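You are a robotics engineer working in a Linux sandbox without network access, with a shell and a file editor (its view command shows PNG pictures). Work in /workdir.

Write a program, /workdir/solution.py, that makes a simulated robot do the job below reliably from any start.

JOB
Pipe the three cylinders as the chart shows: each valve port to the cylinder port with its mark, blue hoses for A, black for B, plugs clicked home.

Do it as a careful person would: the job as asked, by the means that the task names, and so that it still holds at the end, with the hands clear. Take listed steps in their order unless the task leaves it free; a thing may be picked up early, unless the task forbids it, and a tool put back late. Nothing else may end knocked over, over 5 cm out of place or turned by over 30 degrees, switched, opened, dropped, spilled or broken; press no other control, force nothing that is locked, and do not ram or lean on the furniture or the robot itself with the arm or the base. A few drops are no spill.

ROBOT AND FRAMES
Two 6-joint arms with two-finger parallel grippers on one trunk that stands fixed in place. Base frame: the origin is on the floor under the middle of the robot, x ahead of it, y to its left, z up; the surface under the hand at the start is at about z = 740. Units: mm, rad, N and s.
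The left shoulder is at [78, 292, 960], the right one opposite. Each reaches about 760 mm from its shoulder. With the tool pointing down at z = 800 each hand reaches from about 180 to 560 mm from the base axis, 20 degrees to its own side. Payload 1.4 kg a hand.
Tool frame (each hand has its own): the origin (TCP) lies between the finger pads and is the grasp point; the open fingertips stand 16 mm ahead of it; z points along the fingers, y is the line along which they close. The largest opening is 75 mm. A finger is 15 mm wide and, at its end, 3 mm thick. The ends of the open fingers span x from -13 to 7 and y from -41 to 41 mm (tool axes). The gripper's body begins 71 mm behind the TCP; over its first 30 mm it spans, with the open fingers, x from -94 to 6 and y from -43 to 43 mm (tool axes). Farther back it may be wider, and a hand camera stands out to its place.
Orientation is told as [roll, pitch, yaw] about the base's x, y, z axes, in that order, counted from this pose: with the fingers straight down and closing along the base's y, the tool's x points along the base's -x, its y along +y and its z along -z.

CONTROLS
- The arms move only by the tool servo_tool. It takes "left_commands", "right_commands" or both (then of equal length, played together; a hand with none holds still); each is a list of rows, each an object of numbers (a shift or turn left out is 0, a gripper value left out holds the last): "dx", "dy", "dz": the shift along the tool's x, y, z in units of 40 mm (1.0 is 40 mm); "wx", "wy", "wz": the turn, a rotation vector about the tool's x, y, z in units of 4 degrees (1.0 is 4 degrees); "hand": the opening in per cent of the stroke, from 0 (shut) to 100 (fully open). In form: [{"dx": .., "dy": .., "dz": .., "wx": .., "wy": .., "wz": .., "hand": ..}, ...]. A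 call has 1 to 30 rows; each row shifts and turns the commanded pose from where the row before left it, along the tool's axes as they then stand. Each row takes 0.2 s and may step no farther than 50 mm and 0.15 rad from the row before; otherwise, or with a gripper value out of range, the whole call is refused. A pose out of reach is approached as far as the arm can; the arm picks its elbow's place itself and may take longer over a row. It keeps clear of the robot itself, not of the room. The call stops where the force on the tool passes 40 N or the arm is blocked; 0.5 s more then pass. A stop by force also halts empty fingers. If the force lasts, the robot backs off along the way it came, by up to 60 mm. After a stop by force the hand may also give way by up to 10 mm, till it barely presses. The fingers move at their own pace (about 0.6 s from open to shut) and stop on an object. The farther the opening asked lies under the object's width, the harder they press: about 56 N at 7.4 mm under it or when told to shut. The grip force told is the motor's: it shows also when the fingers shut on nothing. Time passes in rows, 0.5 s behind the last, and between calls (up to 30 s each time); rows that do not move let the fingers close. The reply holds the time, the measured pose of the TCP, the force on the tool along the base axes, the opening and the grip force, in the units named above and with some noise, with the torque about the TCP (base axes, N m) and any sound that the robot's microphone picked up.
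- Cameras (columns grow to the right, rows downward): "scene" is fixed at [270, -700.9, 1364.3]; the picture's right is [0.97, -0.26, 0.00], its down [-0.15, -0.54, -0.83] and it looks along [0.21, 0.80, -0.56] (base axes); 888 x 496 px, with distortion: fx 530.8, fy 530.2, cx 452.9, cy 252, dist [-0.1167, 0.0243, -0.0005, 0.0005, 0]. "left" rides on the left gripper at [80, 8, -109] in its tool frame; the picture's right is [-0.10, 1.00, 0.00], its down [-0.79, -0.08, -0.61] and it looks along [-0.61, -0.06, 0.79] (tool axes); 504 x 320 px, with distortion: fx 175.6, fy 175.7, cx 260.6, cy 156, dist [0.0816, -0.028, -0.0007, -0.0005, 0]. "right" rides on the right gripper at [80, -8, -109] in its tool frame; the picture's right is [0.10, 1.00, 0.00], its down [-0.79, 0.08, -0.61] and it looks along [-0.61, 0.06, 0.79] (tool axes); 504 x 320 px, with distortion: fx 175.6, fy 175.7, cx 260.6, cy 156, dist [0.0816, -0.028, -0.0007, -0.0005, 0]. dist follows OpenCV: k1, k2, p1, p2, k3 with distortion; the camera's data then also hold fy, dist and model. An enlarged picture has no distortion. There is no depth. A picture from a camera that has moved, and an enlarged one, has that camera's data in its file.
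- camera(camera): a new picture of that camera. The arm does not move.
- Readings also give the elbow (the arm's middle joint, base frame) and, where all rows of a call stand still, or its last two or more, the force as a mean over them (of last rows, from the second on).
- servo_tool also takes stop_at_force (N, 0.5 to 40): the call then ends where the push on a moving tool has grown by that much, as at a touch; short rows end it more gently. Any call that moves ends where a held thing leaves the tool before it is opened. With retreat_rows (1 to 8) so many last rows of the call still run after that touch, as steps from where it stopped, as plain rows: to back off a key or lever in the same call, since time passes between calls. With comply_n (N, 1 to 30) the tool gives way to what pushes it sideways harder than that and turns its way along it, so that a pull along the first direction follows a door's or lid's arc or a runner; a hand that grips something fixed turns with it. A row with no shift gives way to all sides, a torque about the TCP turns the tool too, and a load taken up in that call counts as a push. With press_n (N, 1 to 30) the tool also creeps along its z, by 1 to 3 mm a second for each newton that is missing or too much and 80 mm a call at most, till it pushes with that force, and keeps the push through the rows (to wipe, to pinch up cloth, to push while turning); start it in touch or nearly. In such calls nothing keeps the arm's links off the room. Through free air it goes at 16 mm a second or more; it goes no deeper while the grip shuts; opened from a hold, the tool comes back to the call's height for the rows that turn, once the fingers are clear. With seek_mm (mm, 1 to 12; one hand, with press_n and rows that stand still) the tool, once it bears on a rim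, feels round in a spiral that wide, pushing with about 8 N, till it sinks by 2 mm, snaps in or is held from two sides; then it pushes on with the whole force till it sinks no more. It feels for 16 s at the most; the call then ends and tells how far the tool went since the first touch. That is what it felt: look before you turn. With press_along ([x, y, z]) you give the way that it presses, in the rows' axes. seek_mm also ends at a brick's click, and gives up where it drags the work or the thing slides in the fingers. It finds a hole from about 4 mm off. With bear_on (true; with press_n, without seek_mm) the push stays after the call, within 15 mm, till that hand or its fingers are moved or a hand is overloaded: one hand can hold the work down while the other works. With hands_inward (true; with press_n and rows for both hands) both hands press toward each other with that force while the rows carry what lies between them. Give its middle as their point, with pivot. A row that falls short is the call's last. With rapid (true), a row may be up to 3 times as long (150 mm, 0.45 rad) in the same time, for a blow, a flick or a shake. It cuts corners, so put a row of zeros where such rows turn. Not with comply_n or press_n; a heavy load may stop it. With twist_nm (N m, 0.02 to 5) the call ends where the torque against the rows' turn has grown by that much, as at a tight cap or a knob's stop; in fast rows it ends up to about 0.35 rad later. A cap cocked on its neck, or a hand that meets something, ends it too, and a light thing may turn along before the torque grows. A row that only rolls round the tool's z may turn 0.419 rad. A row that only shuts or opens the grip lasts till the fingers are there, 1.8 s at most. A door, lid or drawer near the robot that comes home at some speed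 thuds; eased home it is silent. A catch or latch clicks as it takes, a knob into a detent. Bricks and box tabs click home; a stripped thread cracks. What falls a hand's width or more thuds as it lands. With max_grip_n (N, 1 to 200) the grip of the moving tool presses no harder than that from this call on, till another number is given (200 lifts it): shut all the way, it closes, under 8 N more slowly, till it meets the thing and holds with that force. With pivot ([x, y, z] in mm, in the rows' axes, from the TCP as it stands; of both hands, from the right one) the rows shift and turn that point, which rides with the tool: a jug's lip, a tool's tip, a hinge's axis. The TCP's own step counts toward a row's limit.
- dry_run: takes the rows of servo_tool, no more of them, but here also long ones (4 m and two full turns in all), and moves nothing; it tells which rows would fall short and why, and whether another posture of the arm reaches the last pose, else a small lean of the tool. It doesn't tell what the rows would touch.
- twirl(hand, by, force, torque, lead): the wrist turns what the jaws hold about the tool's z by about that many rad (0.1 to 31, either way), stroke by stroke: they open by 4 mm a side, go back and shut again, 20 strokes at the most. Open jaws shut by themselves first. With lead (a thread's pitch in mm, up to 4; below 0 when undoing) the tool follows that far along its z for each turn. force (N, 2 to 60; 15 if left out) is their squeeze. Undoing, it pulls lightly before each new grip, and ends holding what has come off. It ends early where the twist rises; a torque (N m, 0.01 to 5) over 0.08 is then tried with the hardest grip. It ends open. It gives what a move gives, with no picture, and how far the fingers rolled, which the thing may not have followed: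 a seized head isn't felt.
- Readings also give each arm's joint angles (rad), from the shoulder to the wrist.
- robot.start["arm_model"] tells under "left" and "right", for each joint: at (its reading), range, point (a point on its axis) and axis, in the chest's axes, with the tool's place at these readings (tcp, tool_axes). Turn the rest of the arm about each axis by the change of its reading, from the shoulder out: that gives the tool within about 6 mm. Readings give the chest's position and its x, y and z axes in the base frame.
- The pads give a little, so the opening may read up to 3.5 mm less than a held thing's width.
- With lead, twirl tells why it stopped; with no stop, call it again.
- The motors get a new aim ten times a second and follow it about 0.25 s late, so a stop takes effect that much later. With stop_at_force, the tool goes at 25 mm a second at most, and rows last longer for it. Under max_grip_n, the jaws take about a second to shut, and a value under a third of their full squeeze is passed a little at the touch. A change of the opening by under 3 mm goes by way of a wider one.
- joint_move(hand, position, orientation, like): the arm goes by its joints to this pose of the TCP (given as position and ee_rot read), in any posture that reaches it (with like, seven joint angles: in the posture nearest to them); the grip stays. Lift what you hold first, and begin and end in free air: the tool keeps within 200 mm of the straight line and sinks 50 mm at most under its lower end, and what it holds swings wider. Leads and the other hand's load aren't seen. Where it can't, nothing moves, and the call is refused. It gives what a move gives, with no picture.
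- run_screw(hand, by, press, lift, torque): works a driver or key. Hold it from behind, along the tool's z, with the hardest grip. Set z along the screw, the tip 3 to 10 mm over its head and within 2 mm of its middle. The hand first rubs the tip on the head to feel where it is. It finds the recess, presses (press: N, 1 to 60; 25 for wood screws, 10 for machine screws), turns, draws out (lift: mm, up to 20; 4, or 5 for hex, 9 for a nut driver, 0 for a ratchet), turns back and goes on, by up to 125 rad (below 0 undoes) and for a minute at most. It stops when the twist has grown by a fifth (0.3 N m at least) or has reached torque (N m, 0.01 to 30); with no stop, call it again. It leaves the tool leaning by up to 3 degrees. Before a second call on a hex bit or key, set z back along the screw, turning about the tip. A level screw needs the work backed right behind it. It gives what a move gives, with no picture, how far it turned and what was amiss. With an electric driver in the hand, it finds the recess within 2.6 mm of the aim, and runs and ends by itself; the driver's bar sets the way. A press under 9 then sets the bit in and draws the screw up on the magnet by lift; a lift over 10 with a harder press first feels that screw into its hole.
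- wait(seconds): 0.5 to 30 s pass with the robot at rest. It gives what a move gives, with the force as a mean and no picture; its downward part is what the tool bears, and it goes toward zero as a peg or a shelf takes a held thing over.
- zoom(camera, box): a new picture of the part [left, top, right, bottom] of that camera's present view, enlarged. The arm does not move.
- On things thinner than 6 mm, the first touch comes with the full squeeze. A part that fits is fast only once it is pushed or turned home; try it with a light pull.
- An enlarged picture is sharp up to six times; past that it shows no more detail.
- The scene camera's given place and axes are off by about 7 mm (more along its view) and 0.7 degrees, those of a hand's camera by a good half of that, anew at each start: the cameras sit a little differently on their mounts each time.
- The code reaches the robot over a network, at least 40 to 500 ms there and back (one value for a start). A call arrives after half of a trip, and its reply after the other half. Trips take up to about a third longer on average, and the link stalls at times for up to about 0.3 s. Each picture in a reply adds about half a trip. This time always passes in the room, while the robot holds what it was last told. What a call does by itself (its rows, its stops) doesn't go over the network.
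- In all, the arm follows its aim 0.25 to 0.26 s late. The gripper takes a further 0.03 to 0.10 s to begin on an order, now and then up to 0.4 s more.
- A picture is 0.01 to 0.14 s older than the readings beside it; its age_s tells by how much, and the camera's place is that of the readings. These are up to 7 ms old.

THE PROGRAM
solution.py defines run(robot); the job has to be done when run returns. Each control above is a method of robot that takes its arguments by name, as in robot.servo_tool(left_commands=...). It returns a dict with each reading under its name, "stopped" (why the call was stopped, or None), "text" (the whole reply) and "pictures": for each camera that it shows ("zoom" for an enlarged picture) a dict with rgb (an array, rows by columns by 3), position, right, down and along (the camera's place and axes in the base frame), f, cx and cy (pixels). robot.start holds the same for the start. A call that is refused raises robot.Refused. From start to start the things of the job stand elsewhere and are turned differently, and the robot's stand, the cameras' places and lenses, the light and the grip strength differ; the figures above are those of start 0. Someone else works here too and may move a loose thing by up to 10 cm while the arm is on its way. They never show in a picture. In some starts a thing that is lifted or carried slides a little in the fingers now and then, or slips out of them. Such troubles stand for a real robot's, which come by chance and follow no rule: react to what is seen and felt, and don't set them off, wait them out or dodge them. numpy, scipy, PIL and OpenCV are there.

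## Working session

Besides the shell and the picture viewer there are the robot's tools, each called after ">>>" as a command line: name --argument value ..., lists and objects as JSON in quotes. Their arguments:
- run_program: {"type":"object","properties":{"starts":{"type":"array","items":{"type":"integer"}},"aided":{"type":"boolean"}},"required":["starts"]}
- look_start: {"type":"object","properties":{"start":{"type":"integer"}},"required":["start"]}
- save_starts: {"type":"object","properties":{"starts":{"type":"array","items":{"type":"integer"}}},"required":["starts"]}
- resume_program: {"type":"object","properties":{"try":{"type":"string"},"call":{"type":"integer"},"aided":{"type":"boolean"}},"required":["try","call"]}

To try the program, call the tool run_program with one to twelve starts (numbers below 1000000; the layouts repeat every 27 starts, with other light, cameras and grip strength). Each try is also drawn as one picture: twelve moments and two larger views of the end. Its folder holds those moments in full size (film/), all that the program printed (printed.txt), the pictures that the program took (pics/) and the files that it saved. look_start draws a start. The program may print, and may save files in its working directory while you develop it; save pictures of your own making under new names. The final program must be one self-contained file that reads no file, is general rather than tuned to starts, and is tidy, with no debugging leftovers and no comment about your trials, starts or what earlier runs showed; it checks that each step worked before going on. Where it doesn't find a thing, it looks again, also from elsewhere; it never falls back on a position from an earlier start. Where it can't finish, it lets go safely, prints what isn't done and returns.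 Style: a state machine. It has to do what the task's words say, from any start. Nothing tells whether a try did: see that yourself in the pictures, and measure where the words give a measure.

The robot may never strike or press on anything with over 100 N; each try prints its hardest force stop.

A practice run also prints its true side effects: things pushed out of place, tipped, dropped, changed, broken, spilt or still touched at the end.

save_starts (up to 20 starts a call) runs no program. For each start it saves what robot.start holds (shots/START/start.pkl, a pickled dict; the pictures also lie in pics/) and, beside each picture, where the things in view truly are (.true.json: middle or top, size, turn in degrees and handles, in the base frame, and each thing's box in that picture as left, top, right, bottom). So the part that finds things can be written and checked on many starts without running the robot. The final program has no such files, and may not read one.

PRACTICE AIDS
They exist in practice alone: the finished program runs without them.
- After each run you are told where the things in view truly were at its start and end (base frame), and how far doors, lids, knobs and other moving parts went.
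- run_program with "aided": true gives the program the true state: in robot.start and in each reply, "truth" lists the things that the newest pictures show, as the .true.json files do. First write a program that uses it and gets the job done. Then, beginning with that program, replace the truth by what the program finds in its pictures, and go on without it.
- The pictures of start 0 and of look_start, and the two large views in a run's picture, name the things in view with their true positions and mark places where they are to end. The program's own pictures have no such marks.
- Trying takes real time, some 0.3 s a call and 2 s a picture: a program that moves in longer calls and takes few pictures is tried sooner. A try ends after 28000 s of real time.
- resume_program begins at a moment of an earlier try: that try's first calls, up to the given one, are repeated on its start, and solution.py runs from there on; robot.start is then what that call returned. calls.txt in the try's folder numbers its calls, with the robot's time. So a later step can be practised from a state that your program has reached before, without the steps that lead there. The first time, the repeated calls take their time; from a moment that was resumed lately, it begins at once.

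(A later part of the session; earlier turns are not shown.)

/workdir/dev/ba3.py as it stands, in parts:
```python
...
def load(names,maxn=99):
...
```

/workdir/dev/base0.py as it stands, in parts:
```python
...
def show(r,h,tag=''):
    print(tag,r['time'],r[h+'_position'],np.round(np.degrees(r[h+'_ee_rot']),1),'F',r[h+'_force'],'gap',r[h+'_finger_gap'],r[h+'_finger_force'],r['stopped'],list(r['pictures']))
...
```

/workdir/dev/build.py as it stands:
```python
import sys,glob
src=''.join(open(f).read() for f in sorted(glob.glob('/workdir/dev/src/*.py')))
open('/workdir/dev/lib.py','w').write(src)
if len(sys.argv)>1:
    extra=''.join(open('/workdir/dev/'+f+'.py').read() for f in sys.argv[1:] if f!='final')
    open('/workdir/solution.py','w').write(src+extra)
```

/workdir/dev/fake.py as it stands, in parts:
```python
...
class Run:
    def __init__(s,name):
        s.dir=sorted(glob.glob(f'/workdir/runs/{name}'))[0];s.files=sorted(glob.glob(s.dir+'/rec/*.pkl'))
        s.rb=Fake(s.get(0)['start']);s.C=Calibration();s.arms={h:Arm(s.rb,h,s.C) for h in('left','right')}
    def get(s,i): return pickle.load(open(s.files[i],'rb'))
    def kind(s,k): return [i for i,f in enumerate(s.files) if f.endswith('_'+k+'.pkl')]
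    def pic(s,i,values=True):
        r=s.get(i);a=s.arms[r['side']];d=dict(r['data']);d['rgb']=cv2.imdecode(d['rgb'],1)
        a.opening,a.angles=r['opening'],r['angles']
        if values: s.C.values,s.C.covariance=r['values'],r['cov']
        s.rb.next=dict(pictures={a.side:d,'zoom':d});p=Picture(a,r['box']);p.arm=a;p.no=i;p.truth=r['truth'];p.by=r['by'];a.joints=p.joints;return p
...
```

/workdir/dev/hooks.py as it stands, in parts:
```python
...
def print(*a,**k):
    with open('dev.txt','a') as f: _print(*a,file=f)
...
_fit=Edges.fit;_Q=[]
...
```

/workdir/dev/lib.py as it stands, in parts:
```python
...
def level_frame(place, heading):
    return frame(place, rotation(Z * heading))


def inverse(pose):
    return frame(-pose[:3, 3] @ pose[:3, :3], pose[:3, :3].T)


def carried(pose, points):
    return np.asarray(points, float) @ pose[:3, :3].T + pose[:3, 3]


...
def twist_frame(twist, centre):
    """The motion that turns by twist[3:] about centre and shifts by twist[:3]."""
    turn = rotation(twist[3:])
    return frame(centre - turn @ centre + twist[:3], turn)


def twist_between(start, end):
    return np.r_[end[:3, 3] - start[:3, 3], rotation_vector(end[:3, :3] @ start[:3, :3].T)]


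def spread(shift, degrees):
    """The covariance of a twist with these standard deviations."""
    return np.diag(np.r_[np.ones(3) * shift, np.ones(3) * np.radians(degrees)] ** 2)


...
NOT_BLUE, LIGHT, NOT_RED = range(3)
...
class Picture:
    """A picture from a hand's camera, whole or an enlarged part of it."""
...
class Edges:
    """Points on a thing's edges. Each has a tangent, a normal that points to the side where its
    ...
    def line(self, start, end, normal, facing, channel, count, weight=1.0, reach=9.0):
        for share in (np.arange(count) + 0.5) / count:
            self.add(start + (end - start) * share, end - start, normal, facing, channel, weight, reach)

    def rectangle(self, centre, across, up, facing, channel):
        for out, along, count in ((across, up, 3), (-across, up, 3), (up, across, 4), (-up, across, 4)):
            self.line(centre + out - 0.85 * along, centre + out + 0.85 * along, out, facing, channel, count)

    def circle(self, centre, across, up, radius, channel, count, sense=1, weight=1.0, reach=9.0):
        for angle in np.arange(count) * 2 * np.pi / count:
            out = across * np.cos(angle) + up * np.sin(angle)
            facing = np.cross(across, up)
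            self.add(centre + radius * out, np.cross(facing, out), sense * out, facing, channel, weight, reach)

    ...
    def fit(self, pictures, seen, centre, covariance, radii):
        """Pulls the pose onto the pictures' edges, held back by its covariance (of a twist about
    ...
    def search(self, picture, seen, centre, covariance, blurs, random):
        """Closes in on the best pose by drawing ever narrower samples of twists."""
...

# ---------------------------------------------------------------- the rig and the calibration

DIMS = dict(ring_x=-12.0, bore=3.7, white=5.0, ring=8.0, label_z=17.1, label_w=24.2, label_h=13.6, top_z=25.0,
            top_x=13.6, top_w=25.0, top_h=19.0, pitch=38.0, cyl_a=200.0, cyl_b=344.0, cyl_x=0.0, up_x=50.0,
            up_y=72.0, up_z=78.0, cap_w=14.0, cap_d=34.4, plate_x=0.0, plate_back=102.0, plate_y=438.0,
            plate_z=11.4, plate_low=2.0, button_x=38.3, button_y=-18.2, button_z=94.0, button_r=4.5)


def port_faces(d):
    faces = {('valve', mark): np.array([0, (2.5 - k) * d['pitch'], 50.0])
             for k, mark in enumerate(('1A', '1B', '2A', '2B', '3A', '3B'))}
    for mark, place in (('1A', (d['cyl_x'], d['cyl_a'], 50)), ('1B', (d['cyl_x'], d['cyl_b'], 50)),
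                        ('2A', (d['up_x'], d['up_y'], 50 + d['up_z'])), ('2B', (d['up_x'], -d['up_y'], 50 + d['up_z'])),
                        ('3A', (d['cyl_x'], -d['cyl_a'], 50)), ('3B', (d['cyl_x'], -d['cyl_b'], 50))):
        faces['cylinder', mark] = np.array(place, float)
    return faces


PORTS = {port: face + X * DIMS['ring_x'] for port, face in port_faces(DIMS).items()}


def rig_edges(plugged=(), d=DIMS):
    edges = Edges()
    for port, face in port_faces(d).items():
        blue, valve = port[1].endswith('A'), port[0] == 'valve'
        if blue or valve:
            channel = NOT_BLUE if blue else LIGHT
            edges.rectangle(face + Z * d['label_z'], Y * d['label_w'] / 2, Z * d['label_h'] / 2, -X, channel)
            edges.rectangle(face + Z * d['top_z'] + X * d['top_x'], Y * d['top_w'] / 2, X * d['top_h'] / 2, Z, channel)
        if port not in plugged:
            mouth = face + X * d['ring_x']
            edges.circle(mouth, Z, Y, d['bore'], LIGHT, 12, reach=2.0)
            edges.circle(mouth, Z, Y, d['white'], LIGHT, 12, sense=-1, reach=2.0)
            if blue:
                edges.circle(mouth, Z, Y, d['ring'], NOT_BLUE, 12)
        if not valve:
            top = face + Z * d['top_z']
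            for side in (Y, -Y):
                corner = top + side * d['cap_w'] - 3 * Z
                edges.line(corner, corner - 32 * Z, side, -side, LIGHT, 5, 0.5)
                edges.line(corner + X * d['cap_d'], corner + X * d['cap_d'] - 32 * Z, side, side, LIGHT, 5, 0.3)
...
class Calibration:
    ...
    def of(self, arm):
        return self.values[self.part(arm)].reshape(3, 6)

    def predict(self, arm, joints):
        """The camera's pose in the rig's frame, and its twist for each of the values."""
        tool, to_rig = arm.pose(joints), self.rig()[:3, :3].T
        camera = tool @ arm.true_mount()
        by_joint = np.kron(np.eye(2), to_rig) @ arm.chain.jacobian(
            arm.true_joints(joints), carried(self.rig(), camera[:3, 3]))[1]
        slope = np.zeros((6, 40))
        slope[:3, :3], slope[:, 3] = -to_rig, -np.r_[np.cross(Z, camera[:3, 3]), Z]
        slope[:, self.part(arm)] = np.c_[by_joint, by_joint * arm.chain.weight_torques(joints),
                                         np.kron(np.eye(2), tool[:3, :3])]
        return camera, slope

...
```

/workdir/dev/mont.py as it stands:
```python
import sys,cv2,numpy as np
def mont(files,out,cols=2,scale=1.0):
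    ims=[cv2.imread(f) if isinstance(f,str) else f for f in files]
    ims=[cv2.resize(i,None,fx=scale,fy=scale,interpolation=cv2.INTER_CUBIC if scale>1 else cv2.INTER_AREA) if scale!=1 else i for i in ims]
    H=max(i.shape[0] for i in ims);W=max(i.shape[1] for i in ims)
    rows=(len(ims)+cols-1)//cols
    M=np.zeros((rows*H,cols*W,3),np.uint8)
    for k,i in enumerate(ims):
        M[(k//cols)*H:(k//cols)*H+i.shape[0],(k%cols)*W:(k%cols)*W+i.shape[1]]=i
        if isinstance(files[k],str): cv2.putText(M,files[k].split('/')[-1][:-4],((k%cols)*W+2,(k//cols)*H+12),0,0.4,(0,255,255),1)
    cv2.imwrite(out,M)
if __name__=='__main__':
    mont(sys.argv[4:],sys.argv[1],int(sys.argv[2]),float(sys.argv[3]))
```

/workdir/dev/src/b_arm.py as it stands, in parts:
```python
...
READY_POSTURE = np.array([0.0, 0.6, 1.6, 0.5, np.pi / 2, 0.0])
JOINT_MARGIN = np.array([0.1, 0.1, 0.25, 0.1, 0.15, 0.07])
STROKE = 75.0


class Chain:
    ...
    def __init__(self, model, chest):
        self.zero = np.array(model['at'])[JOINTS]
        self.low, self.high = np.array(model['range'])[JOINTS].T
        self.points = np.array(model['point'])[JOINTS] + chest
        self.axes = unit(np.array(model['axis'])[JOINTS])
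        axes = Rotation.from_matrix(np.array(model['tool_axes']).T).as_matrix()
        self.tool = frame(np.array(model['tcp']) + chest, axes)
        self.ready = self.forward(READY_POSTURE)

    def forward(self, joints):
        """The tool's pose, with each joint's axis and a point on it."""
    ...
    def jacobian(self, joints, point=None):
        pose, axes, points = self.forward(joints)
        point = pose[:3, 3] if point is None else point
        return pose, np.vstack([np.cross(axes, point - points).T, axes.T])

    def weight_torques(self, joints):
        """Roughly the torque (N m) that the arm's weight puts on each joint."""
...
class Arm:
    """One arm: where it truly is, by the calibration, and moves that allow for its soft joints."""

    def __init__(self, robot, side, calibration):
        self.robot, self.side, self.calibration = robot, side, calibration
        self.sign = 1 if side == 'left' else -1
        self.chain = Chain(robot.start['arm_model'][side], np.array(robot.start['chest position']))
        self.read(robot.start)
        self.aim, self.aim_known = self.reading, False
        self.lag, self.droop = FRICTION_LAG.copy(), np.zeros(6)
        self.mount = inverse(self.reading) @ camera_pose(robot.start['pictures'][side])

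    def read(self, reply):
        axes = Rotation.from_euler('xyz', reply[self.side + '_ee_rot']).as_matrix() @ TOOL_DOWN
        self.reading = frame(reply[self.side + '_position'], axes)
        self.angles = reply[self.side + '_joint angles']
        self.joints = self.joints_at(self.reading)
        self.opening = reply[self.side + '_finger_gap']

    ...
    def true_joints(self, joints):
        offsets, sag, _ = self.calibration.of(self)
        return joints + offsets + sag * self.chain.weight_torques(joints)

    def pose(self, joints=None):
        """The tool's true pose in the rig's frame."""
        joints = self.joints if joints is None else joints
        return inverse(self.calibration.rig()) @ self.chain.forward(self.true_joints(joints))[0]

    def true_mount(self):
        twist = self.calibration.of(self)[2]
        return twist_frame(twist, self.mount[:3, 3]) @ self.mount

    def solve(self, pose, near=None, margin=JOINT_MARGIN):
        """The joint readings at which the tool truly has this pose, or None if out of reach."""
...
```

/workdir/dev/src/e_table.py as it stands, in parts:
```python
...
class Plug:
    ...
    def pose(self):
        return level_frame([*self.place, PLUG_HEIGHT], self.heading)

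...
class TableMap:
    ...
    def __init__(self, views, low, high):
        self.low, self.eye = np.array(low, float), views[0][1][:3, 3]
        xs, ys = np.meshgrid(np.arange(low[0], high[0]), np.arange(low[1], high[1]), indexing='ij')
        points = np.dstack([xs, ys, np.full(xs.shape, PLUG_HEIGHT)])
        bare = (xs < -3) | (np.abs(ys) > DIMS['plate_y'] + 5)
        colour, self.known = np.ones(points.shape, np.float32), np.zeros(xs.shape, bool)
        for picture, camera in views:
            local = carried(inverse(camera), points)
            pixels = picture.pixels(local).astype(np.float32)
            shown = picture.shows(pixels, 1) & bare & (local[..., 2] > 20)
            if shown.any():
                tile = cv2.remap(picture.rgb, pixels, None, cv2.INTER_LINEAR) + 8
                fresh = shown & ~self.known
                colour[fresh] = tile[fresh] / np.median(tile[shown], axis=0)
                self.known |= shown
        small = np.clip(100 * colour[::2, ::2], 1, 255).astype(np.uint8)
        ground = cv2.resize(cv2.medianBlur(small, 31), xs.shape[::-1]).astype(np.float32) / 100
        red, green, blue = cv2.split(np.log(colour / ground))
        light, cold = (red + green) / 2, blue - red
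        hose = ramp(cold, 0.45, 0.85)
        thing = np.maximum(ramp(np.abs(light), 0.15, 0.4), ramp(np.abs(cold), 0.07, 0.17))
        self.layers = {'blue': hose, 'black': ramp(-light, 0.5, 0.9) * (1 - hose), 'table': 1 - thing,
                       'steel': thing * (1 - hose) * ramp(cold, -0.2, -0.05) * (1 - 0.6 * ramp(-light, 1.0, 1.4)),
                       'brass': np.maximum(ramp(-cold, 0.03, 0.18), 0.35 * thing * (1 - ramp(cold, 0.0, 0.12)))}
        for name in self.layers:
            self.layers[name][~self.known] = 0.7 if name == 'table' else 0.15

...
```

```bash
cd /workdir; tail -n 60 runs/014_start0/solution.py; ls runs/016_start1/pics | head -50; cd dev; python3 - <<'E'
from fake import *
R=Run('016_start1')
ims=[cv2.rotate(R.pic(i).rgb[:,:,::-1].astype(np.uint8),cv2.ROTATE_180) for i in (22,24,26,27,13,14)]
mont(ims,'/workdir/v/a.png',2,1.4)
E
```

```text
        s.log.append(dict(tag=tag,cam=cam,box=box,reply=z,last=s.r));return z
    def save(s): pickle.dump(s.log,open('log.pkl','wb'));pickle.dump(s.moves,open('moves.pkl','wb'))
LAG=np.radians([.4,1.1,1.0,1.0,.6,.8])
def fine(A,h,p,R,n=3,hand=None):
    K=A.K[h]
    for i in range(n):
        q=A.q(h);pm,Rm=pose(A.r,h);pk,Rk=K.fk(q)
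        if i and np.linalg.norm(pm-p)<.7 and np.linalg.norm(log(Rm@R.T))<.008: break
        qt=K.ik(p+pk-pm,Rk@Rm.T@R,q)[0];d=qt-q
        qc=qt+LAG*np.clip(d/np.radians(.15),-1,1)
        pc,Rc=K.fk(qc);A.go(h,pc+pm-pk,Rm@Rk.T@Rc,hand=hand,step=25)
        pm,Rm=pose(A.r,h);print('  fine',pm-p,np.degrees(log(Rm@R.T)))
def backproj(p,u,v,z):
    d=p['along']+p['right']*(u-p['cx'])/p['f']+p['down']*(v-p['cy'])/p['f'];return p['position']+d*(z-p['position'][2])/d[2]
KP=np.array([80,80,80,10,10,10.])
def qof(A,h): return A.K[h].ik(*pose(A.r,h),A.q(h))[0]
def send(A,h,Q,hand=None,**kw):
    rows=[];cur=A.cmd[h]
    for q in Q:
        nxt=A.K[h].fk(q);rows+=rows_between(*cur,*nxt,step=45,ang=.14,hand=hand);cur=nxt
    for i in range(0,len(rows),30): A.r=A.robot.servo_tool(**{h+'_commands':rows[i:i+30]},**kw)
    A.cmd[h]=cur;A.moves.append((h,Q[0],Q[-1],A.q(h),A.r))
    if A.r['stopped']: print('STOP',A.r['stopped'])
def line(A,h,p,R,step=25,hand=None,F=None,settle=1,**kw):
    K=A.K[h];p=np.array(p,float);p0,Ra=pose(A.r,h);q=qof(A,h);rv=log(R@Ra.T)
    n=max(1,int(np.ceil(max(np.linalg.norm(p-p0)/step,np.linalg.norm(rv)/.11))));Q=[]
    for k in range(1,n+1):
        q1=K.ik(p0+(p-p0)*k/n,rot(rv*k/n)@Ra,q)[0];s=np.clip((q1-q)*n/np.radians(.2),-1,1)
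        ff=0 if F is None else K.fk(q1,True)[2][:3].T@np.array(F)/1000/KP
        if k==1: Q.append(q+LAG*s*.8+ff)
        Q.append(q1+LAG*s+ff);q=q1
    send(A,h,Q+[Q[-1]]*settle,hand,**kw)
    pm,Rm=pose(A.r,h)
def fine(A,h,p,R,n=3,**kw):
    for i in range(n):
        line(A,h,p,R,**kw);pm,Rm=pose(A.r,h)
        if np.linalg.norm(pm-p)<.8 and np.linalg.norm(log(Rm@R.T))<.008: break
I= {'tip': [-22.992145837049602, -0.5510339898048306, 19.445359285584953], 'ax': [-0.9157611208637482, -0.008299193836581224, 0.4016375143036751], 'Rp': [[-0.9157611208637482, -0.019983692236134144, -0.40122589841507417], [-0.008299193836581224, 0.9994899085426925, -0.030839035376987078], [0.4016375143036751, -0.024911338099983322, -0.9154598474744994]], 'm': [505.5045707984867, -150.0066160401608, 791.1691100902277], 'Rr': [[0.9990588362329351, 0.04337415612002292, -0.00035259859605488636], [-0.043375462887065515, 0.9990425394140273, -0.005707333922700229], [0.00010471020420419224, 0.00571725651412285, 0.9999836508732158]]}
QC= [0.38655615034904306, 0.4736665923543254, 1.9546751496503176, 0.2965042014282914, 1.736559844897318, 0.36206461795795375]
ST= {'arm_model': {'left': {'at': [0.39724, 0.04014, 0.0, 1.59331, 1.50133, 1.57045, 0.39165], 'range': [[-2.58309, 3.01942], [-1.53589, 2.05949], [0.0, 0.0], [0.03491, 3.05433], [-1.53589, 1.53589], [0.03491, 3.10669], [-2.05949, 2.05949]], 'point': [[60.0, 300.0, -40.9], [78.4, 292.2, 0.0], [78.4, 292.2, 0.0], [88.2, 288.1, 263.8], [317.2, 192.1, 308.3], [354.1, 176.7, 234.6], [317.9, 191.8, 199.0]], 'axis': [[0.0, 0.0, -1.0], [0.3868, 0.9222, 0.0], [0.0, 0.0, 0.0], [0.3868, 0.9222, 0.0], [0.3868, 0.9222, 0.0], [0.9221, -0.3868, 0.0068], [-0.0062, 0.0029, 1.0]], 'slides': [False, False, False, False, False, False, False], 'tcp': [274.7, 191.7,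 67.8], 'tool_axes': [[-1.0, 0.0055, -0.0062], [0.0055, 1.0, -0.0029], [0.0062, -0.0029, -1.0]]}, 'right': {'at': [0.79535, 0.34872, 0.0, 1.32628, 1.46189, 1.56923, 0.78034], 'range': [[-2.58309, 3.01942], [-1.53589, 2.05949], [0.0, 0.0], [0.03491, 3.05433], [-1.53589, 1.53589], [0.03491, 3.10669], [-2.05949, 2.05949]], 'point': [[60.0, -300.0, -40.9], [74.0, -285.7, 0.0], [74.0, -285.7, 0.0], [137.1, -221.3, 248.1], [312.1, -42.8, 282.3], [340.0, -14.4, 208.5], [312.4, -42.4, 173.0]], 'axis': [[0.0, 0.0, 1.0], [-0.7141, 0.7, 0.0], [0.0, 0.0, 0.0], [-0.7141, 0.7, 0.0], [-0.7141, 0.7, 0.0], [-0.7, -0.7141, -0.0047], [0.0023, 0.0044, -1.0]], 'slides': [False, False, False, False, False, False, False], 'tcp': [268.7, -42.5, 41.9], 'tool_axes': [[-0.9999, -0.015, -0.0023], [-0.015, 0.9999, 0.0044], [0.0023, 0.0044, -1.0]]}}, 'chest position': [-0.0, 0.0, 960.0]}
def run(robot):
    A=Rec(robot);h='right';I_={k:np.array(v) for k,v in I.items()};K=A.K[h];A.cmd[h]=A.K[h].fk(np.array(QC))
    R=I_['Rr']@I_['Rp'].T;Rr=I_['Rr'];ax=Rr[:,0];p0=I_['m']-R@I_['tip']
    def tip(): pm,Rm=pose(A.r,h);return (pm+Rm@I_['tip']-I_['m'])@Rr
    def tru():
        z=robot.zoom(camera=h,box=[220,110,300,170]);return [(x['centre'],x['yaw'],x['tilt']) for x in z['truth'] if 'plug' in x['name'] and x['centre'][2]>770]
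    print(robot.dry_run(right_commands=[dict(dx=0.1)])['text'])
    for o in([0,2],[0,3.5],[0,-2],[0,-3.5],[2,0],[3.5,0],[-2,0],[-3.5,0]):
        p=p0+Rr@np.r_[0,o]
        fine(A,h,p-8*ax,R,n=2);line(A,h,p-1*ax,R,step=4);a=tip()
        line(A,h,p+4*ax,R,step=3);b=tip();line(A,h,p+12*ax,R,step=3);c=tip();line(A,h,p+12*ax,R,step=3,F=4*ax,settle=2);d=tip()
        print(o,a,b,c,d,tru(),flush=True)
        pm,Rm=pose(A.r,h);line(A,h,pm-22*ax,Rm,step=6)
    fine(A,h,p0-8*ax,R,n=3);line(A,h,p0,R,step=4);line(A,h,p0+10*ax,R,step=3);print('in',tip())
    q=K.ik(p0+16*ax,R,A.q(h))[0];J=K.fk(q,True)[2];s=np.sign(np.linalg.solve(J,np.r_[ax,0,0,0]))*[1,1,1,1,0,0]
    send(A,h,[q+LAG*s+J[:3].T@ax*F/1000/KP for F in np.arange(2,31,2.)]);print(tip(),tru())
    A.cmd[h]=pose(A.r,h);q=qof(A,h)
    for F in(-3,-6,-9,-12,-15,-18):
        send(A,h,[q-LAG*s+J[:3].T@ax*F/1000/KP]*2);print(F,tip(),A.r[h+'_force'],tru())
        if A.r['stopped'] or tip()[0]<0: break
000_left.json
000_left.png
000_right.json
000_right.png
000_scene.json
000_scene.png
006_right.json
006_right.png
007_zoom.json
007_zoom.png
010_right.json
010_right.png
011_zoom.json
011_zoom.png
014_right.json
014_right.png
015_zoom.json
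015_zoom.png
018_right.json
018_right.png
019_zoom.json
019_zoom.png
021_right.json
021_right.png
022_zoom.json
022_zoom.png
025_right.json
025_right.png
026_zoom.json
026_zoom.png
028_right.json
028_right.png
029_zoom.json
029_zoom.png
033_right.json
033_right.png
034_zoom.json
034_zoom.png
035_zoom.json
035_zoom.png
036_zoom.json
036_zoom.png
037_zoom.json
037_zoom.png
038_zoom.json
038_zoom.png
042_left.json
042_left.png
043_zoom.json
043_zoom.png
```

View /workdir/v/a.png

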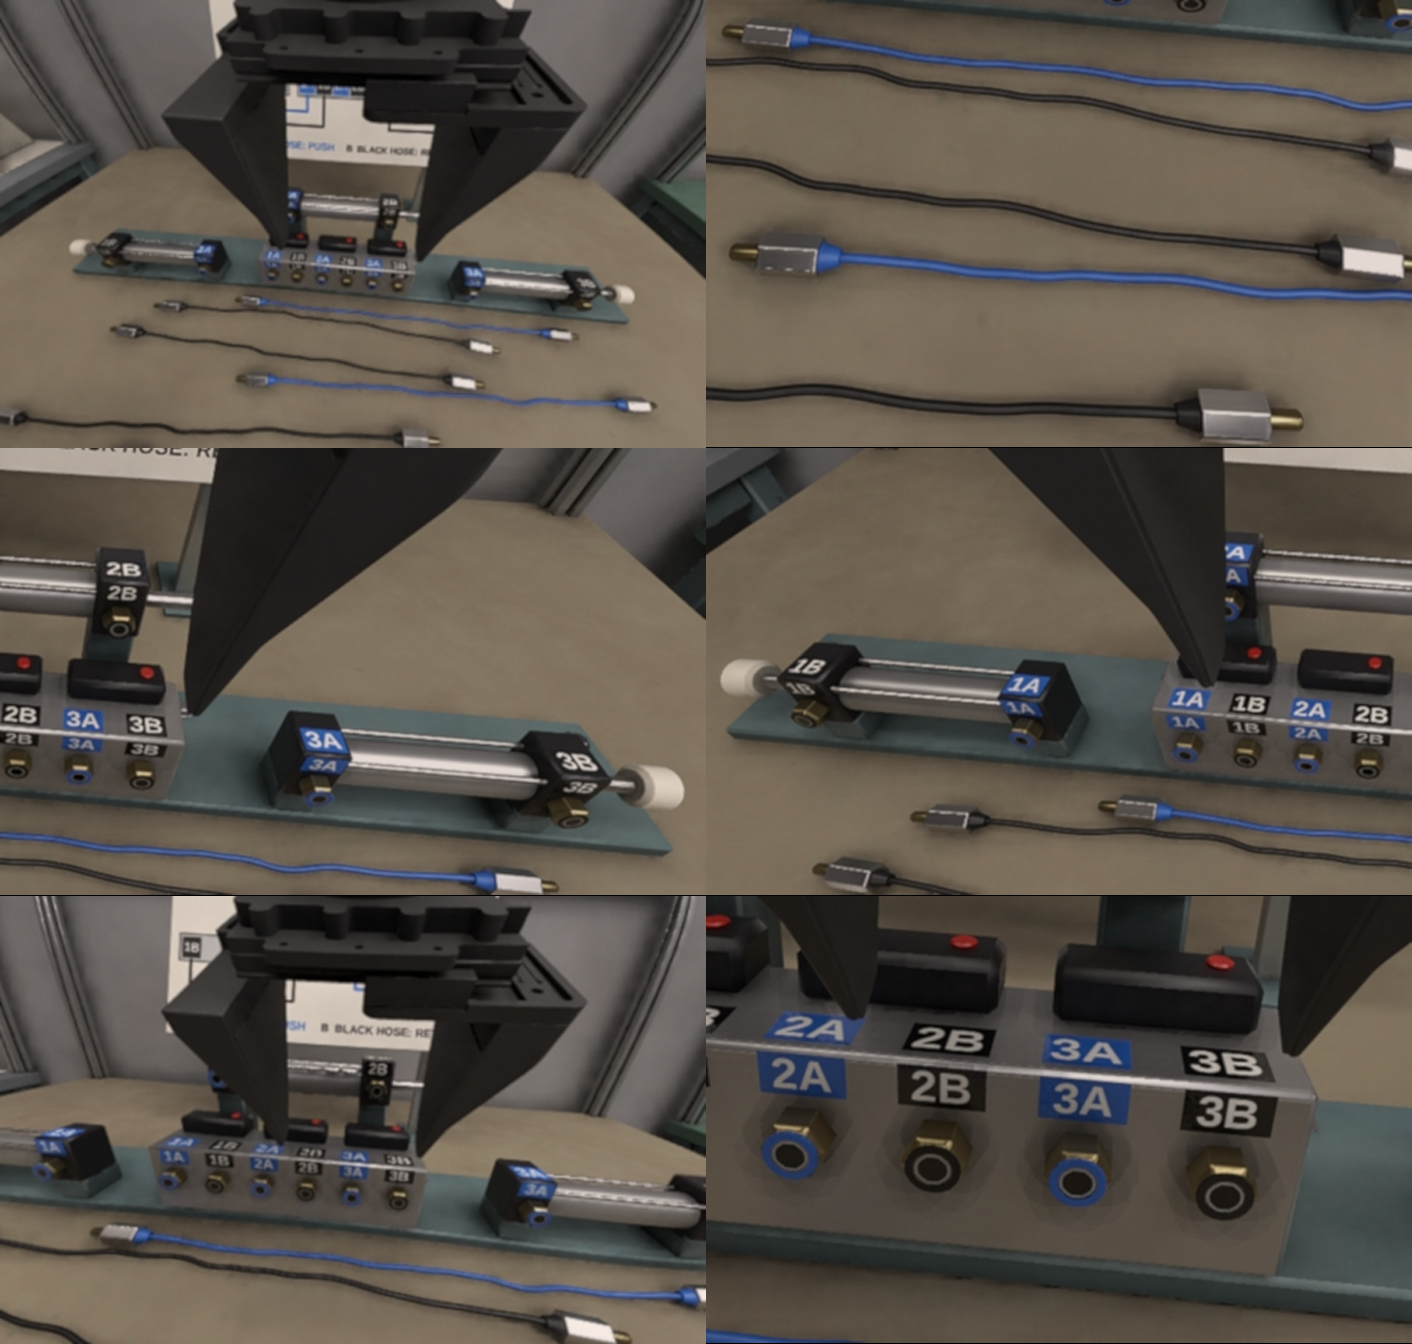

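View /workdir/runs/014_start0/film.png

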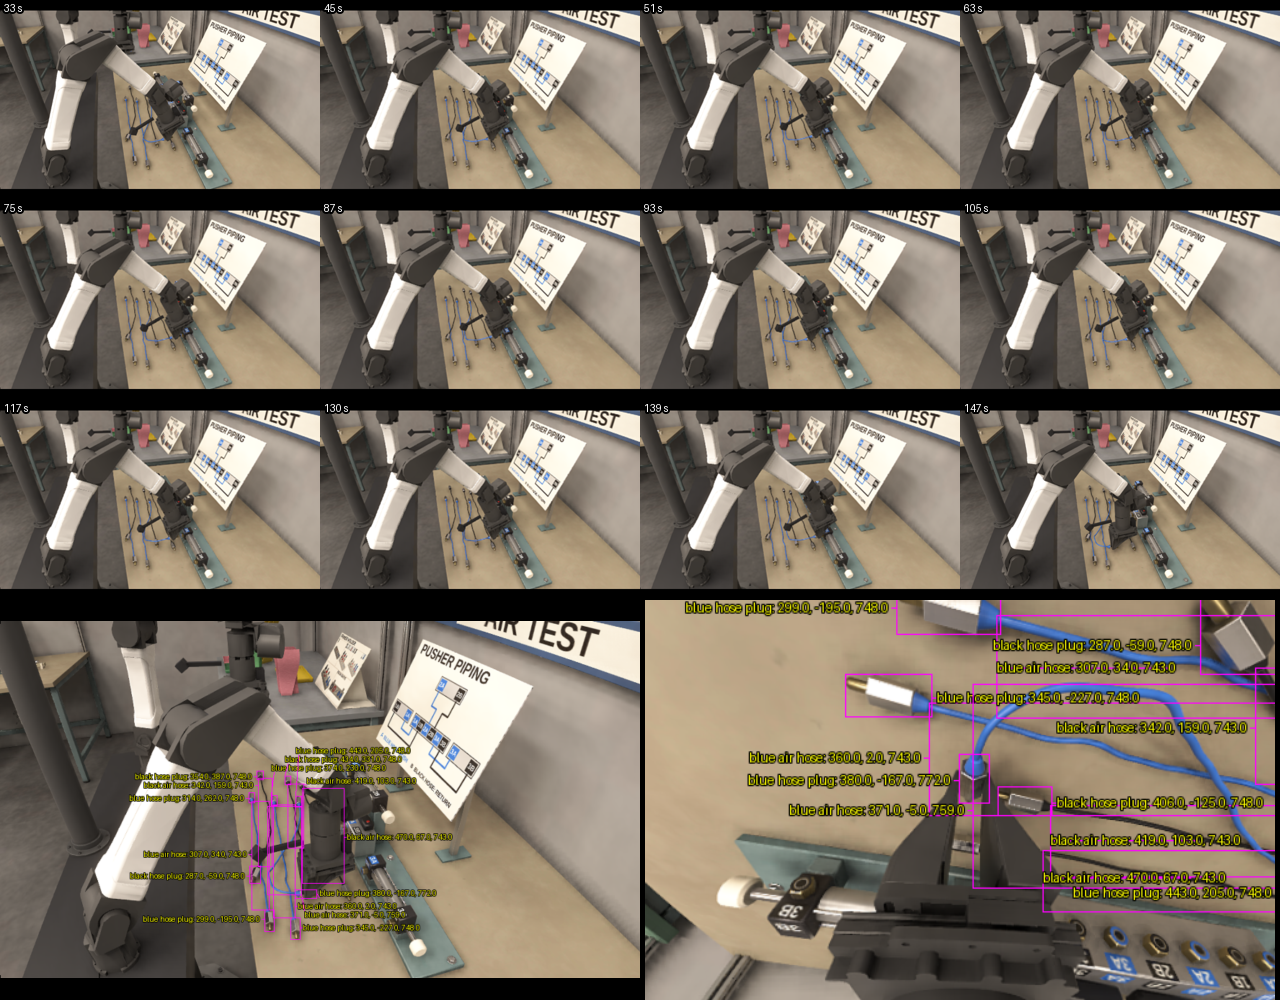

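```bash
cd /workdir/dev; sed -i 's/^fit(dict(g=g),{}).*$/fit(dict(g=g),{},1)/' t13.py; python3 t13.py; python3 - <<'E'
import json
t=json.load(open('/workdir/shots/0/pics/000_scene.true.json'))
print([ (x['name']) for x in (t if isinstance(t,list) else t['things'])])
E
ls /workdir/runs/01[0-3]*
```

```text
['g'] [] evid 1983 [1.   1.27 0.6  0.25 0.21 0.33] scale 0.78%
[[ 0.    0.04  0.07  0.38  2.24 -0.  ]]
[-0.1 -1.   0.3 -5.1 -0.3  0. ] [ 8.3  0.  -0.2] [19.8  1.2 -5.1] []
[ 0.5  0.1  0.9 -1.8 -0.5 -1.4] [ 0.2 -0.4 -0.3] [-1.2 -4.1 -9.5] []
[ 0.2 -1.   0.1 10.2 -2.2 -1.3] [1.6 4.4 6.7] [-41.7   7.8   7.6] []
[ 0.4 -0.5 -0.4  1.6  1.2 -2.4] [ 2.2 -3.8  0.9] [-6.4  1.7  1.9] []
[ 0.6 -1.  -0.6 -1.4  2.3 -0.4] [-2.2  0.7  5. ] [ 8.9 -1.8  1.6] []
[-0.2 -0.2 -0.4  1.5 -1.1  2.2] [ 4.8  2.1 -0.2] [-5.4 -4.4 -0.3] []
[-0.2 -0.8 -0.1  0.7 -1.5 -1.2] [4.  3.6 2.7] [-1.8  3.6 -2.2] []
[ 0.6 -0.6 -0.2 -1.6  1.6  0.6] [-1.   0.7  2.3] [7.1 0.6 3.7] []
[ 0.1 -0.7  0.1 -2.4 -0.1 -1.1] [-2.3 -1.   3.1] [ 9.8  1.6 -4.8] []
[ 0.2 -0.4 -1.2 -1.5  1.4  0.4] [ 1.6 -2.8  0.9] [13.1 -0.1 -0.6] []
['blue air hose', 'blue hose plug', 'blue hose plug', 'black air hose', 'black hose plug', 'black hose plug', 'blue air hose', 'blue hose plug', 'blue hose plug', 'black air hose', 'black hose plug', 'black hose plug', 'blue air hose', 'blue hose plug', 'blue hose plug', 'black air hose']
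/workdir/runs/010_start0:
calls.txt
film.png
log.pkl
moves.pkl
printed.txt
solution.py

/workdir/runs/011_start0:
calls.txt
film.png
log.pkl
moves.pkl
printed.txt
solution.py

/workdir/runs/012_start0:
calls.txt
film.png
printed.txt
solution.py

/workdir/runs/013_start0:
calls.txt
film.png
log.pkl
moves.pkl
printed.txt
solution.py
```

```bash
cd /workdir/dev; python3 - <<'E'
import re
s=open('src/b_arm.py').read()
s=s.replace("""        self.ready = self.forward(READY_POSTURE)
""","""        self.ready = self.forward(READY_POSTURE)
        self.start_levers = self.jacobian(self.zero)[1][:3]
""")
s=s.replace("""    def __init__(self, robot, side, calibration):
        self.robot, self.side, self.calibration = robot, side, calibration
""","""    def __init__(self, robot, side):
        self.robot, self.side, self.calibration = robot, side, Calibration()
""")
s=s.replace("""        offsets, sag, _ = self.calibration.of(self)
        return joints + offsets + sag * self.chain.weight_torques(joints)
""","""        values = self.calibration.values
        return joints + values[OFFSETS] + values[SAG] * self.chain.weight_torques(joints)

    def rig(self):
        \"\"\"The rig's pose in the frame of this arm's kinematics.\"\"\"
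        values = self.calibration.values
        return level_frame(values[:3] + self.chain.start_levers @ values[OFFSETS], values[3])
""")
s=s.replace("self.calibration.rig()","self.rig()")
s=s.replace("""        twist = self.calibration.of(self)[2]
        return twist_frame(twist, self.mount[:3, 3]) @ self.mount
""","""        return twist_frame(self.calibration.values[MOUNT], np.zeros(3)) @ self.mount

    def camera(self, joints=None):
        return self.pose(joints) @ self.true_mount()
""")
s=s.replace("STROKE = 75.0\n","STROKE = 75.0\nOFFSETS, SAG, MOUNT = slice(4, 10), slice(10, 16), slice(16, 22)\n")
open('src/b_arm.py','w').write(s)

open('src/d_rig.py','w').write('''# ---------------------------------------------------------------- the rig and the calibration

FITTING = 12.0
PORT_FACES = {('valve', mark): np.array([0, (2.5 - k) * 38, 50.0])
              for k, mark in enumerate(('1A', '1B', '2A', '2B', '3A', '3B'))}
PORT_FACES.update({('cylinder', mark): np.array(place, float) for mark, place in (
    ('1A', (0, 200, 50)), ('1B', (0, 344, 50)), ('2A', (50, 72, 128)), ('2B', (50, -72, 128)),
    ('3A', (0, -200, 50)), ('3B', (0, -344, 50)))})
PORTS = {port: face - X * FITTING for port, face in PORT_FACES.items()}


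def rig_edges(plugged=()):
    """The labels, port rings, cylinder caps, base plate and buttons."""
    edges = Edges()
    for port, face in PORT_FACES.items():
        blue, valve, top = port[1].endswith('A'), port[0] == 'valve', face + 25.4 * Z
        if blue or valve:
            channel = NOT_BLUE if blue else LIGHT
            edges.rectangle(face + 17.2 * Z, 12.05 * Y, 6.7 * Z, -X, channel)
            edges.rectangle(top + 12.1 * X, 12.15 * Y, 8.5 * X, Z, channel)
        if port not in plugged:
            edges.circle(PORTS[port], Z, Y, 3.8, LIGHT, 12, reach=2.0)
            edges.circle(PORTS[port], Z, Y, 4.9, LIGHT, 12, sense=-1, reach=2.0)
            if blue:
                edges.circle(PORTS[port], Z, Y, 7.9, NOT_BLUE, 12)
        if not valve:
            for side in (Y, -Y):
                corner = top + 13.9 * side - 3 * Z
                edges.line(corner, corner - 32 * Z, side, -side, LIGHT, 5, 0.5)
                edges.line(corner + 34 * X, corner + 34 * X - 32 * Z, side, side, LIGHT, 5, 0.3)
            edges.line(top + 34 * X - 10 * Y, top + 34 * X + 10 * Y, X, Z, LIGHT, 4, 0.5)
    front, back = np.array([1.7, 0, 1.25]), np.array([103.7, 0, 10.9])
    edges.line(front - 434 * Y, front + 434 * Y, -Z, -X, NOT_BLUE, 70, 0.6)
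    for side in (Y, -Y):
        end = back + 439 * side
        edges.line(back + 125 * side, end - 5 * side, X, Z, NOT_BLUE, 20, 0.5)
        edges.line(end - 4 * X, end - 100 * X, side, Z, NOT_BLUE, 8, 0.7)
    for across in (-94.1, -18.1, 57.9):
        edges.circle(np.array([38, across, 94.5]), X, Y, 4.1, NOT_RED, 8)
    return edges


def finger_edges(opening):
    edges = Edges()
    for side in (1, -1):
        root, tip, heel, toe, inner, outer = (
            np.array([x, side * (opening / 2 + y), z]) for x, y, z in (
                (7, 6.83, -14), (7, 1.7, 14), (-33, 0.35, -20), (-6, -0.8, 11), (7, 0.5, 12.45), (7, 2.5, 12.45)))
        edges.line(tip, root, side * Y, X, LIGHT, 10)
        edges.line(toe, heel, -side * Y, -side * Y, LIGHT, 10)
        edges.line(inner, outer, Z, X, LIGHT, 2)
    return edges


class Calibration:
    """The rig's place and an arm's joint offsets, sag and camera mount, from views of the rig."""

    VIEW_NOISE = spread(0.7, 0.2)

    def __init__(self):
        self.expected = np.r_[490, -20, 740, 0, np.zeros(6), 0, 0.0007, 0.0012, 0.007, 0.03, 0, np.zeros(6)]
        self.deviation = np.r_[35, 70, 6, 0.04, 0.02, 0.02, 0.02, 0.07, 0.04, 0.04,
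                               0.001, 0.001, 0.001, 0.005, 0.012, 0.001, [3.0] * 3, [0.008] * 3]
        self.values, self.covariance = self.expected.copy(), np.diag(self.deviation ** 2)
        self.views = []

    def expect(self, part, values, deviation):
        """Before the first view: what is known of a part of the values from elsewhere."""
        self.expected[part], self.deviation[part] = values, deviation
        self.values, self.covariance = self.expected.copy(), np.diag(self.deviation ** 2)

    def predict(self, arm, joints):
        """The camera's pose in the rig's frame, and its twist for each of the values."""
        tool, rig = arm.pose(joints), arm.rig()
        camera, to_rig = tool @ arm.true_mount(), rig[:3, :3].T
        by_joint = np.kron(np.eye(2), to_rig) @ arm.chain.jacobian(
            arm.true_joints(joints), carried(rig, camera[:3, 3]))[1]
        slope = np.zeros((6, len(self.values)))
        slope[:3, :3], slope[:, 3] = -to_rig, -np.r_[np.cross(Z, camera[:3, 3]), Z]
        slope[:, OFFSETS], slope[:, SAG] = by_joint, by_joint * arm.chain.weight_torques(joints)
        slope[:3, OFFSETS] -= to_rig @ arm.chain.start_levers
        slope[:, MOUNT] = np.kron(np.eye(2), tool[:3, :3])
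        slope[:3, MOUNT][:, 3:] = np.cross(tool[:3, :3].T, camera[:3, 3] - tool[:3, 3]).T
        return camera, slope

    def doubt(self, slope):
        return slope @ self.covariance @ slope.T + self.VIEW_NOISE

    def add(self, arm, joints, camera, information):
        information = np.linalg.solve(np.eye(6) + information @ self.VIEW_NOISE, information)
        self.views.append((joints, camera, information))
        for _ in range(3 if len(self.views) < 8 else 1):
            normal = np.diag(self.deviation ** -2.0)
            pull = normal @ (self.expected - self.values)
            for joints, camera, information in self.views:
                predicted, slope = self.predict(arm, joints)
                miss = twist_between(predicted, camera)
                weight = information / max(1.0, miss @ information @ miss / 20)
                normal, pull = normal + slope.T @ weight @ slope, pull + slope.T @ weight @ miss
            self.covariance = np.linalg.inv(normal)
            self.values = self.values + self.covariance @ pull


def find_fingers(arm, picture, random):
    """Pins the camera's mount down by where the open fingers show. False if they are not made out."""
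    picture.hidden[:] = 0
    edges, doubt = finger_edges(arm.opening), spread(3, 0.05)
    starts = [edges.search(picture, inverse(arm.mount), np.zeros(3), doubt, (3, 2.5, 2, 1.5, 1.5), random)
              for _ in range(4)]
    fits = [edges.fit([picture], start, np.zeros(3), doubt, (3, 2, 1.5, 1.5)) for start in starts]
    seen, _, _, share = max(fits, key=lambda fit: fit[3])
    if share >= 0.6:
        arm.calibration.expect(slice(MOUNT.start, MOUNT.start + 3), -(arm.mount @ seen)[:3, 3], 0.6)
    return share >= 0.6


def locate(arm, pictures, edges, random):
    """The camera's pose in the rig's frame, from the rig's edges in pictures taken at one pose.
    A good view goes into the calibration; if the rig is not made out, the result is None."""
    calibration, first = arm.calibration, pictures[0]
    camera, slope = calibration.predict(arm, first.joints)
    doubt, centre, seen = calibration.doubt(slope), camera[:3, 3], inverse(camera)
    blur = np.sqrt(np.trace(doubt[:3, :3]) + np.trace(doubt[3:, 3:]) * np.linalg.norm(centre[::2]) ** 2)
    starts, radii = [seen], (5, 3, 2, 1.2) if blur > 4 else (3, 2, 1.2)
    if blur > 12:
        twists = random.multivariate_normal(np.zeros(6), 1.5 * doubt, 6000)
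        scores = np.concatenate([edges.scores(first, seen, centre, part, 10) for part in np.split(twists, 6)])
        starts = [edges.search(first, seen @ twist_frame(twist, centre), centre, spread(6, 1.3),
                               (9, 7, 6, 5, 4, 3, 2.5, 2), random) for twist in twists[np.argsort(-scores)[:8]]]
    elif blur > 4:
        starts.append(edges.search(first, seen, centre, 2 * doubt, (6, 5, 4, 3, 2.5, 2), random))
    fits = [edges.fit(pictures, start, inverse(start)[:3, 3], 2 * doubt, radii) for start in starts]
    seen, information, count, share = max(fits, key=lambda fit: fit[2] * fit[3])
    if count < 50 or share < (0.6 if blur > 12 else 0.42):
        return None
    calibration.add(arm, first.joints, inverse(seen), information)
    return inverse(seen)


''')
s=open('src/e_table.py').read().replace("DIMS['plate_y'] + 5","445");open('src/e_table.py','w').write(s)
s=open('fake.py').read()
s=s.replace("s.C=Calibration();s.arms={h:Arm(s.rb,h,s.C) for h in('left','right')}","s.arms={h:Arm(s.rb,h) for h in('left','right')}")
s=s.replace("if values: s.C.values,s.C.covariance=r['values'],r['cov']","if values and len(r['values'])==22: a.calibration.values,a.calibration.covariance=r['values'],r['cov']")
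open('fake.py','w').write(s)
E
python3 build.py; cat > t16.py <<'E'
from fake import *
import time,lib
E=rig_edges();OUT=pickle.load(open('/workdir/v/rigtrue.pkl','rb'))
for n in('015_*','016_start1','016_start22','016_start2','016_start13'):
    R=Run(n);rnd=np.random.default_rng(0);first=None;print(n,np.round(OUT[n][0]))
    for h in('right','left'):
        a=R.arms[h];R.rb.next=None;ok=find_fingers(a,Picture(a),rnd);C=a.calibration;m=C.values[16:19].copy()
        if first is not None: C.expect(slice(0,4),first.values[:4],[10,10,6,.02])
        first=C;T=[];t=time.time()
        for i in R.kind('loc'):
            l=R.get(i)
            if R.get(l['nos'][0])['side']!=h: continue
            ps=[R.pic(k) for k in l['nos']];pred=a.camera();c=locate(a,ps,E,rnd)
            T.append(None if c is None else '%.1f/%.1f'%(np.linalg.norm(twist_between(pred,c)[:3]),57*np.linalg.norm(twist_between(pred,c)[3:])))
        print(' ',h,ok,m,C.values[16:19],C.values[:3],np.degrees(C.values[3]).round(1),*T,'%.1fs'%(time.time()-t))
E
python3 t16.py
```

```text
015_* (466-150j)
  right True [ 4.92 -0.16 -1.66] [ 4.89 -1.28 -1.54] [ 466.67 -155.06  739.86] 0.2 137.9/5.6 2.9/0.7 1.6/0.3 5.1/0.2 5.6/0.2 2.5/0.5 1.8/0.3 1.2/0.3 5.7s
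  left True [-1.64 -0.84 -2.13] [-1.3  -0.53 -2.32] [ 466.08 -150.36  738.29] 0.0 1.6/1.7 6.2/1.5 3.2/0.8 2.2/0.5 0.9/0.3 3.2s
016_start1 (467-101j)
  right True [-0.72  4.77  4.82] [-0.6   4.63  5.03] [469.8  -89.74 739.83] -0.4 66.6/9.4 9.0/0.6 3.4/0.5 1.5/0.6 2.9/0.1 1.2/0.5 1.3/0.3 1.6/0.2 3.6s
  left True [-1.07 -5.15  0.61] [-0.06 -4.89  0.09] [ 464.07 -104.07  738.01] 0.5 19.9/3.5 2.9/0.9 3.1/0.5 4.5/0.6 0.7/0.4 2.1/0.6 2.2/0.4 3.1s
016_start22 (466-101j)
  right True [-4.19  0.74  4.61] [-4.18  0.53  4.62] [ 467.55 -101.99  739.54] -0.6 86.6/4.1 6.6/1.2 3.1/0.6 None 1.3/0.4 1.5/0.5 0.7/0.6 2.0/0.3 3.8s
  left True [ 2.37  1.23 -2.02] [ 2.89  1.49 -2.19] [ 464.11 -104.87  740.11] -0.3 4.5/2.5 5.7/0.9 4.1/0.7 1.3/0.8 1.2/0.3 1.3/0.6 2.4/0.3 3.2s
016_start2 (465-101j)
  right True [0.29 4.09 0.28] [0.54 3.58 0.27] [ 467.64 -100.26  737.11] 0.1 77.1/1.5 4.2/1.1 5.3/0.5 None 2.1/0.3 1.3/0.4 0.3/0.4 1.8/0.3 2.7s
  left True [-0.4   0.27  5.6 ] [-0.24  0.46  5.54] [ 469.02 -102.92  738.75] 0.3 8.7/3.2 2.1/0.7 0.8/0.4 1.1/0.5 1.0/0.3 1.5/0.3 2.3/0.3 3.3s
016_start13 (516-100j)
  right True [-6.09 -2.73 -0.26] [-6.23 -3.09 -0.19] [ 516.49 -102.19  739.64] -0.0 88.6/3.6 3.1/1.4 3.5/0.9 1.7/0.9 1.9/0.4 1.9/0.6 0.5/0.4 1.2/0.5 3.3s
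  left True [-0.24 -2.72  0.11] [-0.54 -2.54  0.27] [519.58 -93.54 738.16] -0.4 11.4/3.4 5.9/0.6 2.7/0.6 3.6/0.9 3.1/0.2 1.5/0.3 3.2s
```

```bash
cd /workdir/dev; python3 - <<'E'
s=open('src/d_rig.py').read()
s=s.replace("        starts = [edges.search(first, seen @ twist_frame(twist, centre), centre, spread(6, 1.3),\n                               (9,","        starts += [edges.search(first, seen @ twist_frame(twist, centre), centre, spread(6, 1.3),\n                                (9,")
open('src/d_rig.py','w').write(s)
s=open('t16.py').read()
s=s.replace("E=rig_edges();","""_fit=Edges.fit;Q=[]
def _f(s,*a,**k):
    r=_fit(s,*a,**k);Q.append((r[2],round(float(r[3]),2)));return r
Edges.fit=_f
E=rig_edges();""").replace("pred=a.camera();","pred=a.camera();Q.clear();").replace("T.append(None if c is None else '%.1f/%.1f'%(np.linalg.norm(twist_between(pred,c)[:3]),57*np.linalg.norm(twist_between(pred,c)[3:])))","T.append(('X' if c is None else '')+'%d:%d/%.2f'%(len(Q),*max(Q,key=lambda q:q[0]*q[1])))").replace("ok,m,C.values[16:19],C.values[:3],np.degrees(C.values[3]).round(1),","")
open('t16.py','w').write(s)
E
python3 build.py; python3 t16.py; grep loc ../runs/016_start22/dev.txt | head -5
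```

```text
015_* (466-150j)
  right 9:862/0.83 2:424/0.79 1:149/0.46 1:556/0.43 1:620/0.85 1:590/0.76 1:471/0.82 1:744/0.79 6.5s
  left 9:465/0.76 2:145/0.74 2:567/0.84 1:648/0.88 1:534/0.84 3.5s
016_start1 (467-101j)
  right 9:646/0.84 2:415/0.79 1:142/0.74 1:543/0.82 1:648/0.86 1:562/0.78 1:455/0.80 1:905/0.81 3.7s
  left 9:677/0.78 2:454/0.81 2:148/0.72 1:562/0.49 1:659/0.87 1:611/0.79 1:521/0.82 2.3s
016_start22 (466-101j)
  right 9:903/0.89 2:410/0.84 1:147/0.46 X1:517/0.20 1:636/0.89 1:539/0.82 1:454/0.88 1:733/0.81 3.9s
  left 9:713/0.87 2:445/0.84 2:150/0.77 1:558/0.71 1:650/0.91 1:640/0.77 1:537/0.86 4.0s
016_start2 (465-101j)
  right 9:776/0.89 2:394/0.83 1:141/0.60 X1:537/0.22 1:637/0.89 1:569/0.82 1:455/0.89 1:740/0.86 4.4s
  left 9:808/0.81 2:446/0.79 2:150/0.65 1:568/0.85 1:669/0.84 1:615/0.76 1:536/0.80 5.9s
016_start13 (516-100j)
  right 9:764/0.87 2:409/0.84 1:145/0.49 1:478/0.63 1:618/0.66 1:527/0.83 1:443/0.89 1:530/0.93 2.4s
  left 9:787/0.84 2:430/0.84 2:149/0.74 1:560/0.49 1:661/0.86 1:534/0.84 2.9s
   loc [1, 2] right (906, 0.86) [24.8 85.  -4.6 -1.3 -2.6  0.1]
   loc [4, 5] right (412, 0.82) [ 3.3  1.7 -0.5  0.5  0.2  0.4]
   loc [7, 8] right (147, 0.76) [-1.4 -0.8  0.1  0.6  0.  -0.3]
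   loc [10, 11] right (526, 0.87) [-3.5  3.6  1.6 -0.7 -1.  -0.3]
   loc [13, 14] right (647, 0.86) [-0.  -1.6  0.9 -0.2 -0.1 -0. ]
```

```bash
cd /workdir/dev; python3 - <<'E'
s=open('src/d_rig.py').read()
a=s.index("    starts, radii = [seen]");b=s.index("    if count < 50")
s=s[:a]+'''    fits = [edges.fit(pictures, seen, centre, 2 * doubt, (5, 3, 2, 1.2))]
    if fits[0][3] < 0.7:
        starts = [edges.search(first, seen, centre, 5 * doubt, (6, 5, 4, 3, 2.5, 2), random) for _ in range(2)]
        if blur > 12:
            twists = random.multivariate_normal(np.zeros(6), 1.5 * doubt, 6000)
            scores = np.concatenate([edges.scores(first, seen, centre, part, 10) for part in np.split(twists, 6)])
            starts += [edges.search(first, seen @ twist_frame(twist, centre), centre, spread(6, 1.3),
                                    (9, 7, 6, 5, 4, 3, 2.5, 2), random) for twist in twists[np.argsort(-scores)[:8]]]
        fits += [edges.fit(pictures, start, inverse(start)[:3, 3], 2 * doubt, (5, 3, 2, 1.2)) for start in starts]
    seen, information, count, share = max(fits, key=lambda fit: fit[2] * fit[3])
'''+s[b:]
s=s.replace("else 0.42","else 0.5")
open('src/d_rig.py','w').write(s)
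E
python3 build.py; python3 t16.py
```

```text
015_* (466-150j)
  right 11:854/0.83 3:424/0.79 3:147/0.73 1:555/0.86 1:619/0.90 1:590/0.76 1:477/0.81 1:743/0.79 6.4s
  left 11:464/0.76 1:145/0.73 1:565/0.84 1:647/0.87 1:534/0.84 2.2s
016_start1 (467-101j)
  right 11:646/0.84 3:415/0.79 1:142/0.72 1:546/0.82 1:648/0.86 1:562/0.78 1:455/0.80 1:905/0.81 3.5s
  left 11:677/0.78 3:454/0.81 1:148/0.72 1:564/0.87 1:658/0.87 1:611/0.79 1:521/0.83 3.0s
016_start22 (466-101j)
  right 11:903/0.89 3:410/0.85 3:148/0.71 3:522/0.90 1:635/0.90 1:539/0.82 1:454/0.88 1:734/0.81 4.8s
  left 1:713/0.86 1:445/0.75 3:150/0.78 1:568/0.89 1:651/0.91 1:640/0.78 1:535/0.87 0.9s
016_start2 (465-101j)
  right 11:776/0.89 3:395/0.83 3:143/0.73 3:551/0.89 1:637/0.89 1:569/0.82 1:458/0.90 1:742/0.86 3.9s
  left 11:808/0.81 1:445/0.71 3:150/0.66 1:569/0.84 1:672/0.84 1:615/0.76 1:535/0.80 3.1s
016_start13 (516-100j)
  right 11:764/0.87 3:409/0.84 1:145/0.81 1:492/0.91 1:618/0.90 1:527/0.83 1:444/0.89 1:527/0.93 3.4s
  left 11:787/0.84 1:430/0.74 1:148/0.74 1:571/0.87 1:660/0.86 1:535/0.84 3.8s
```

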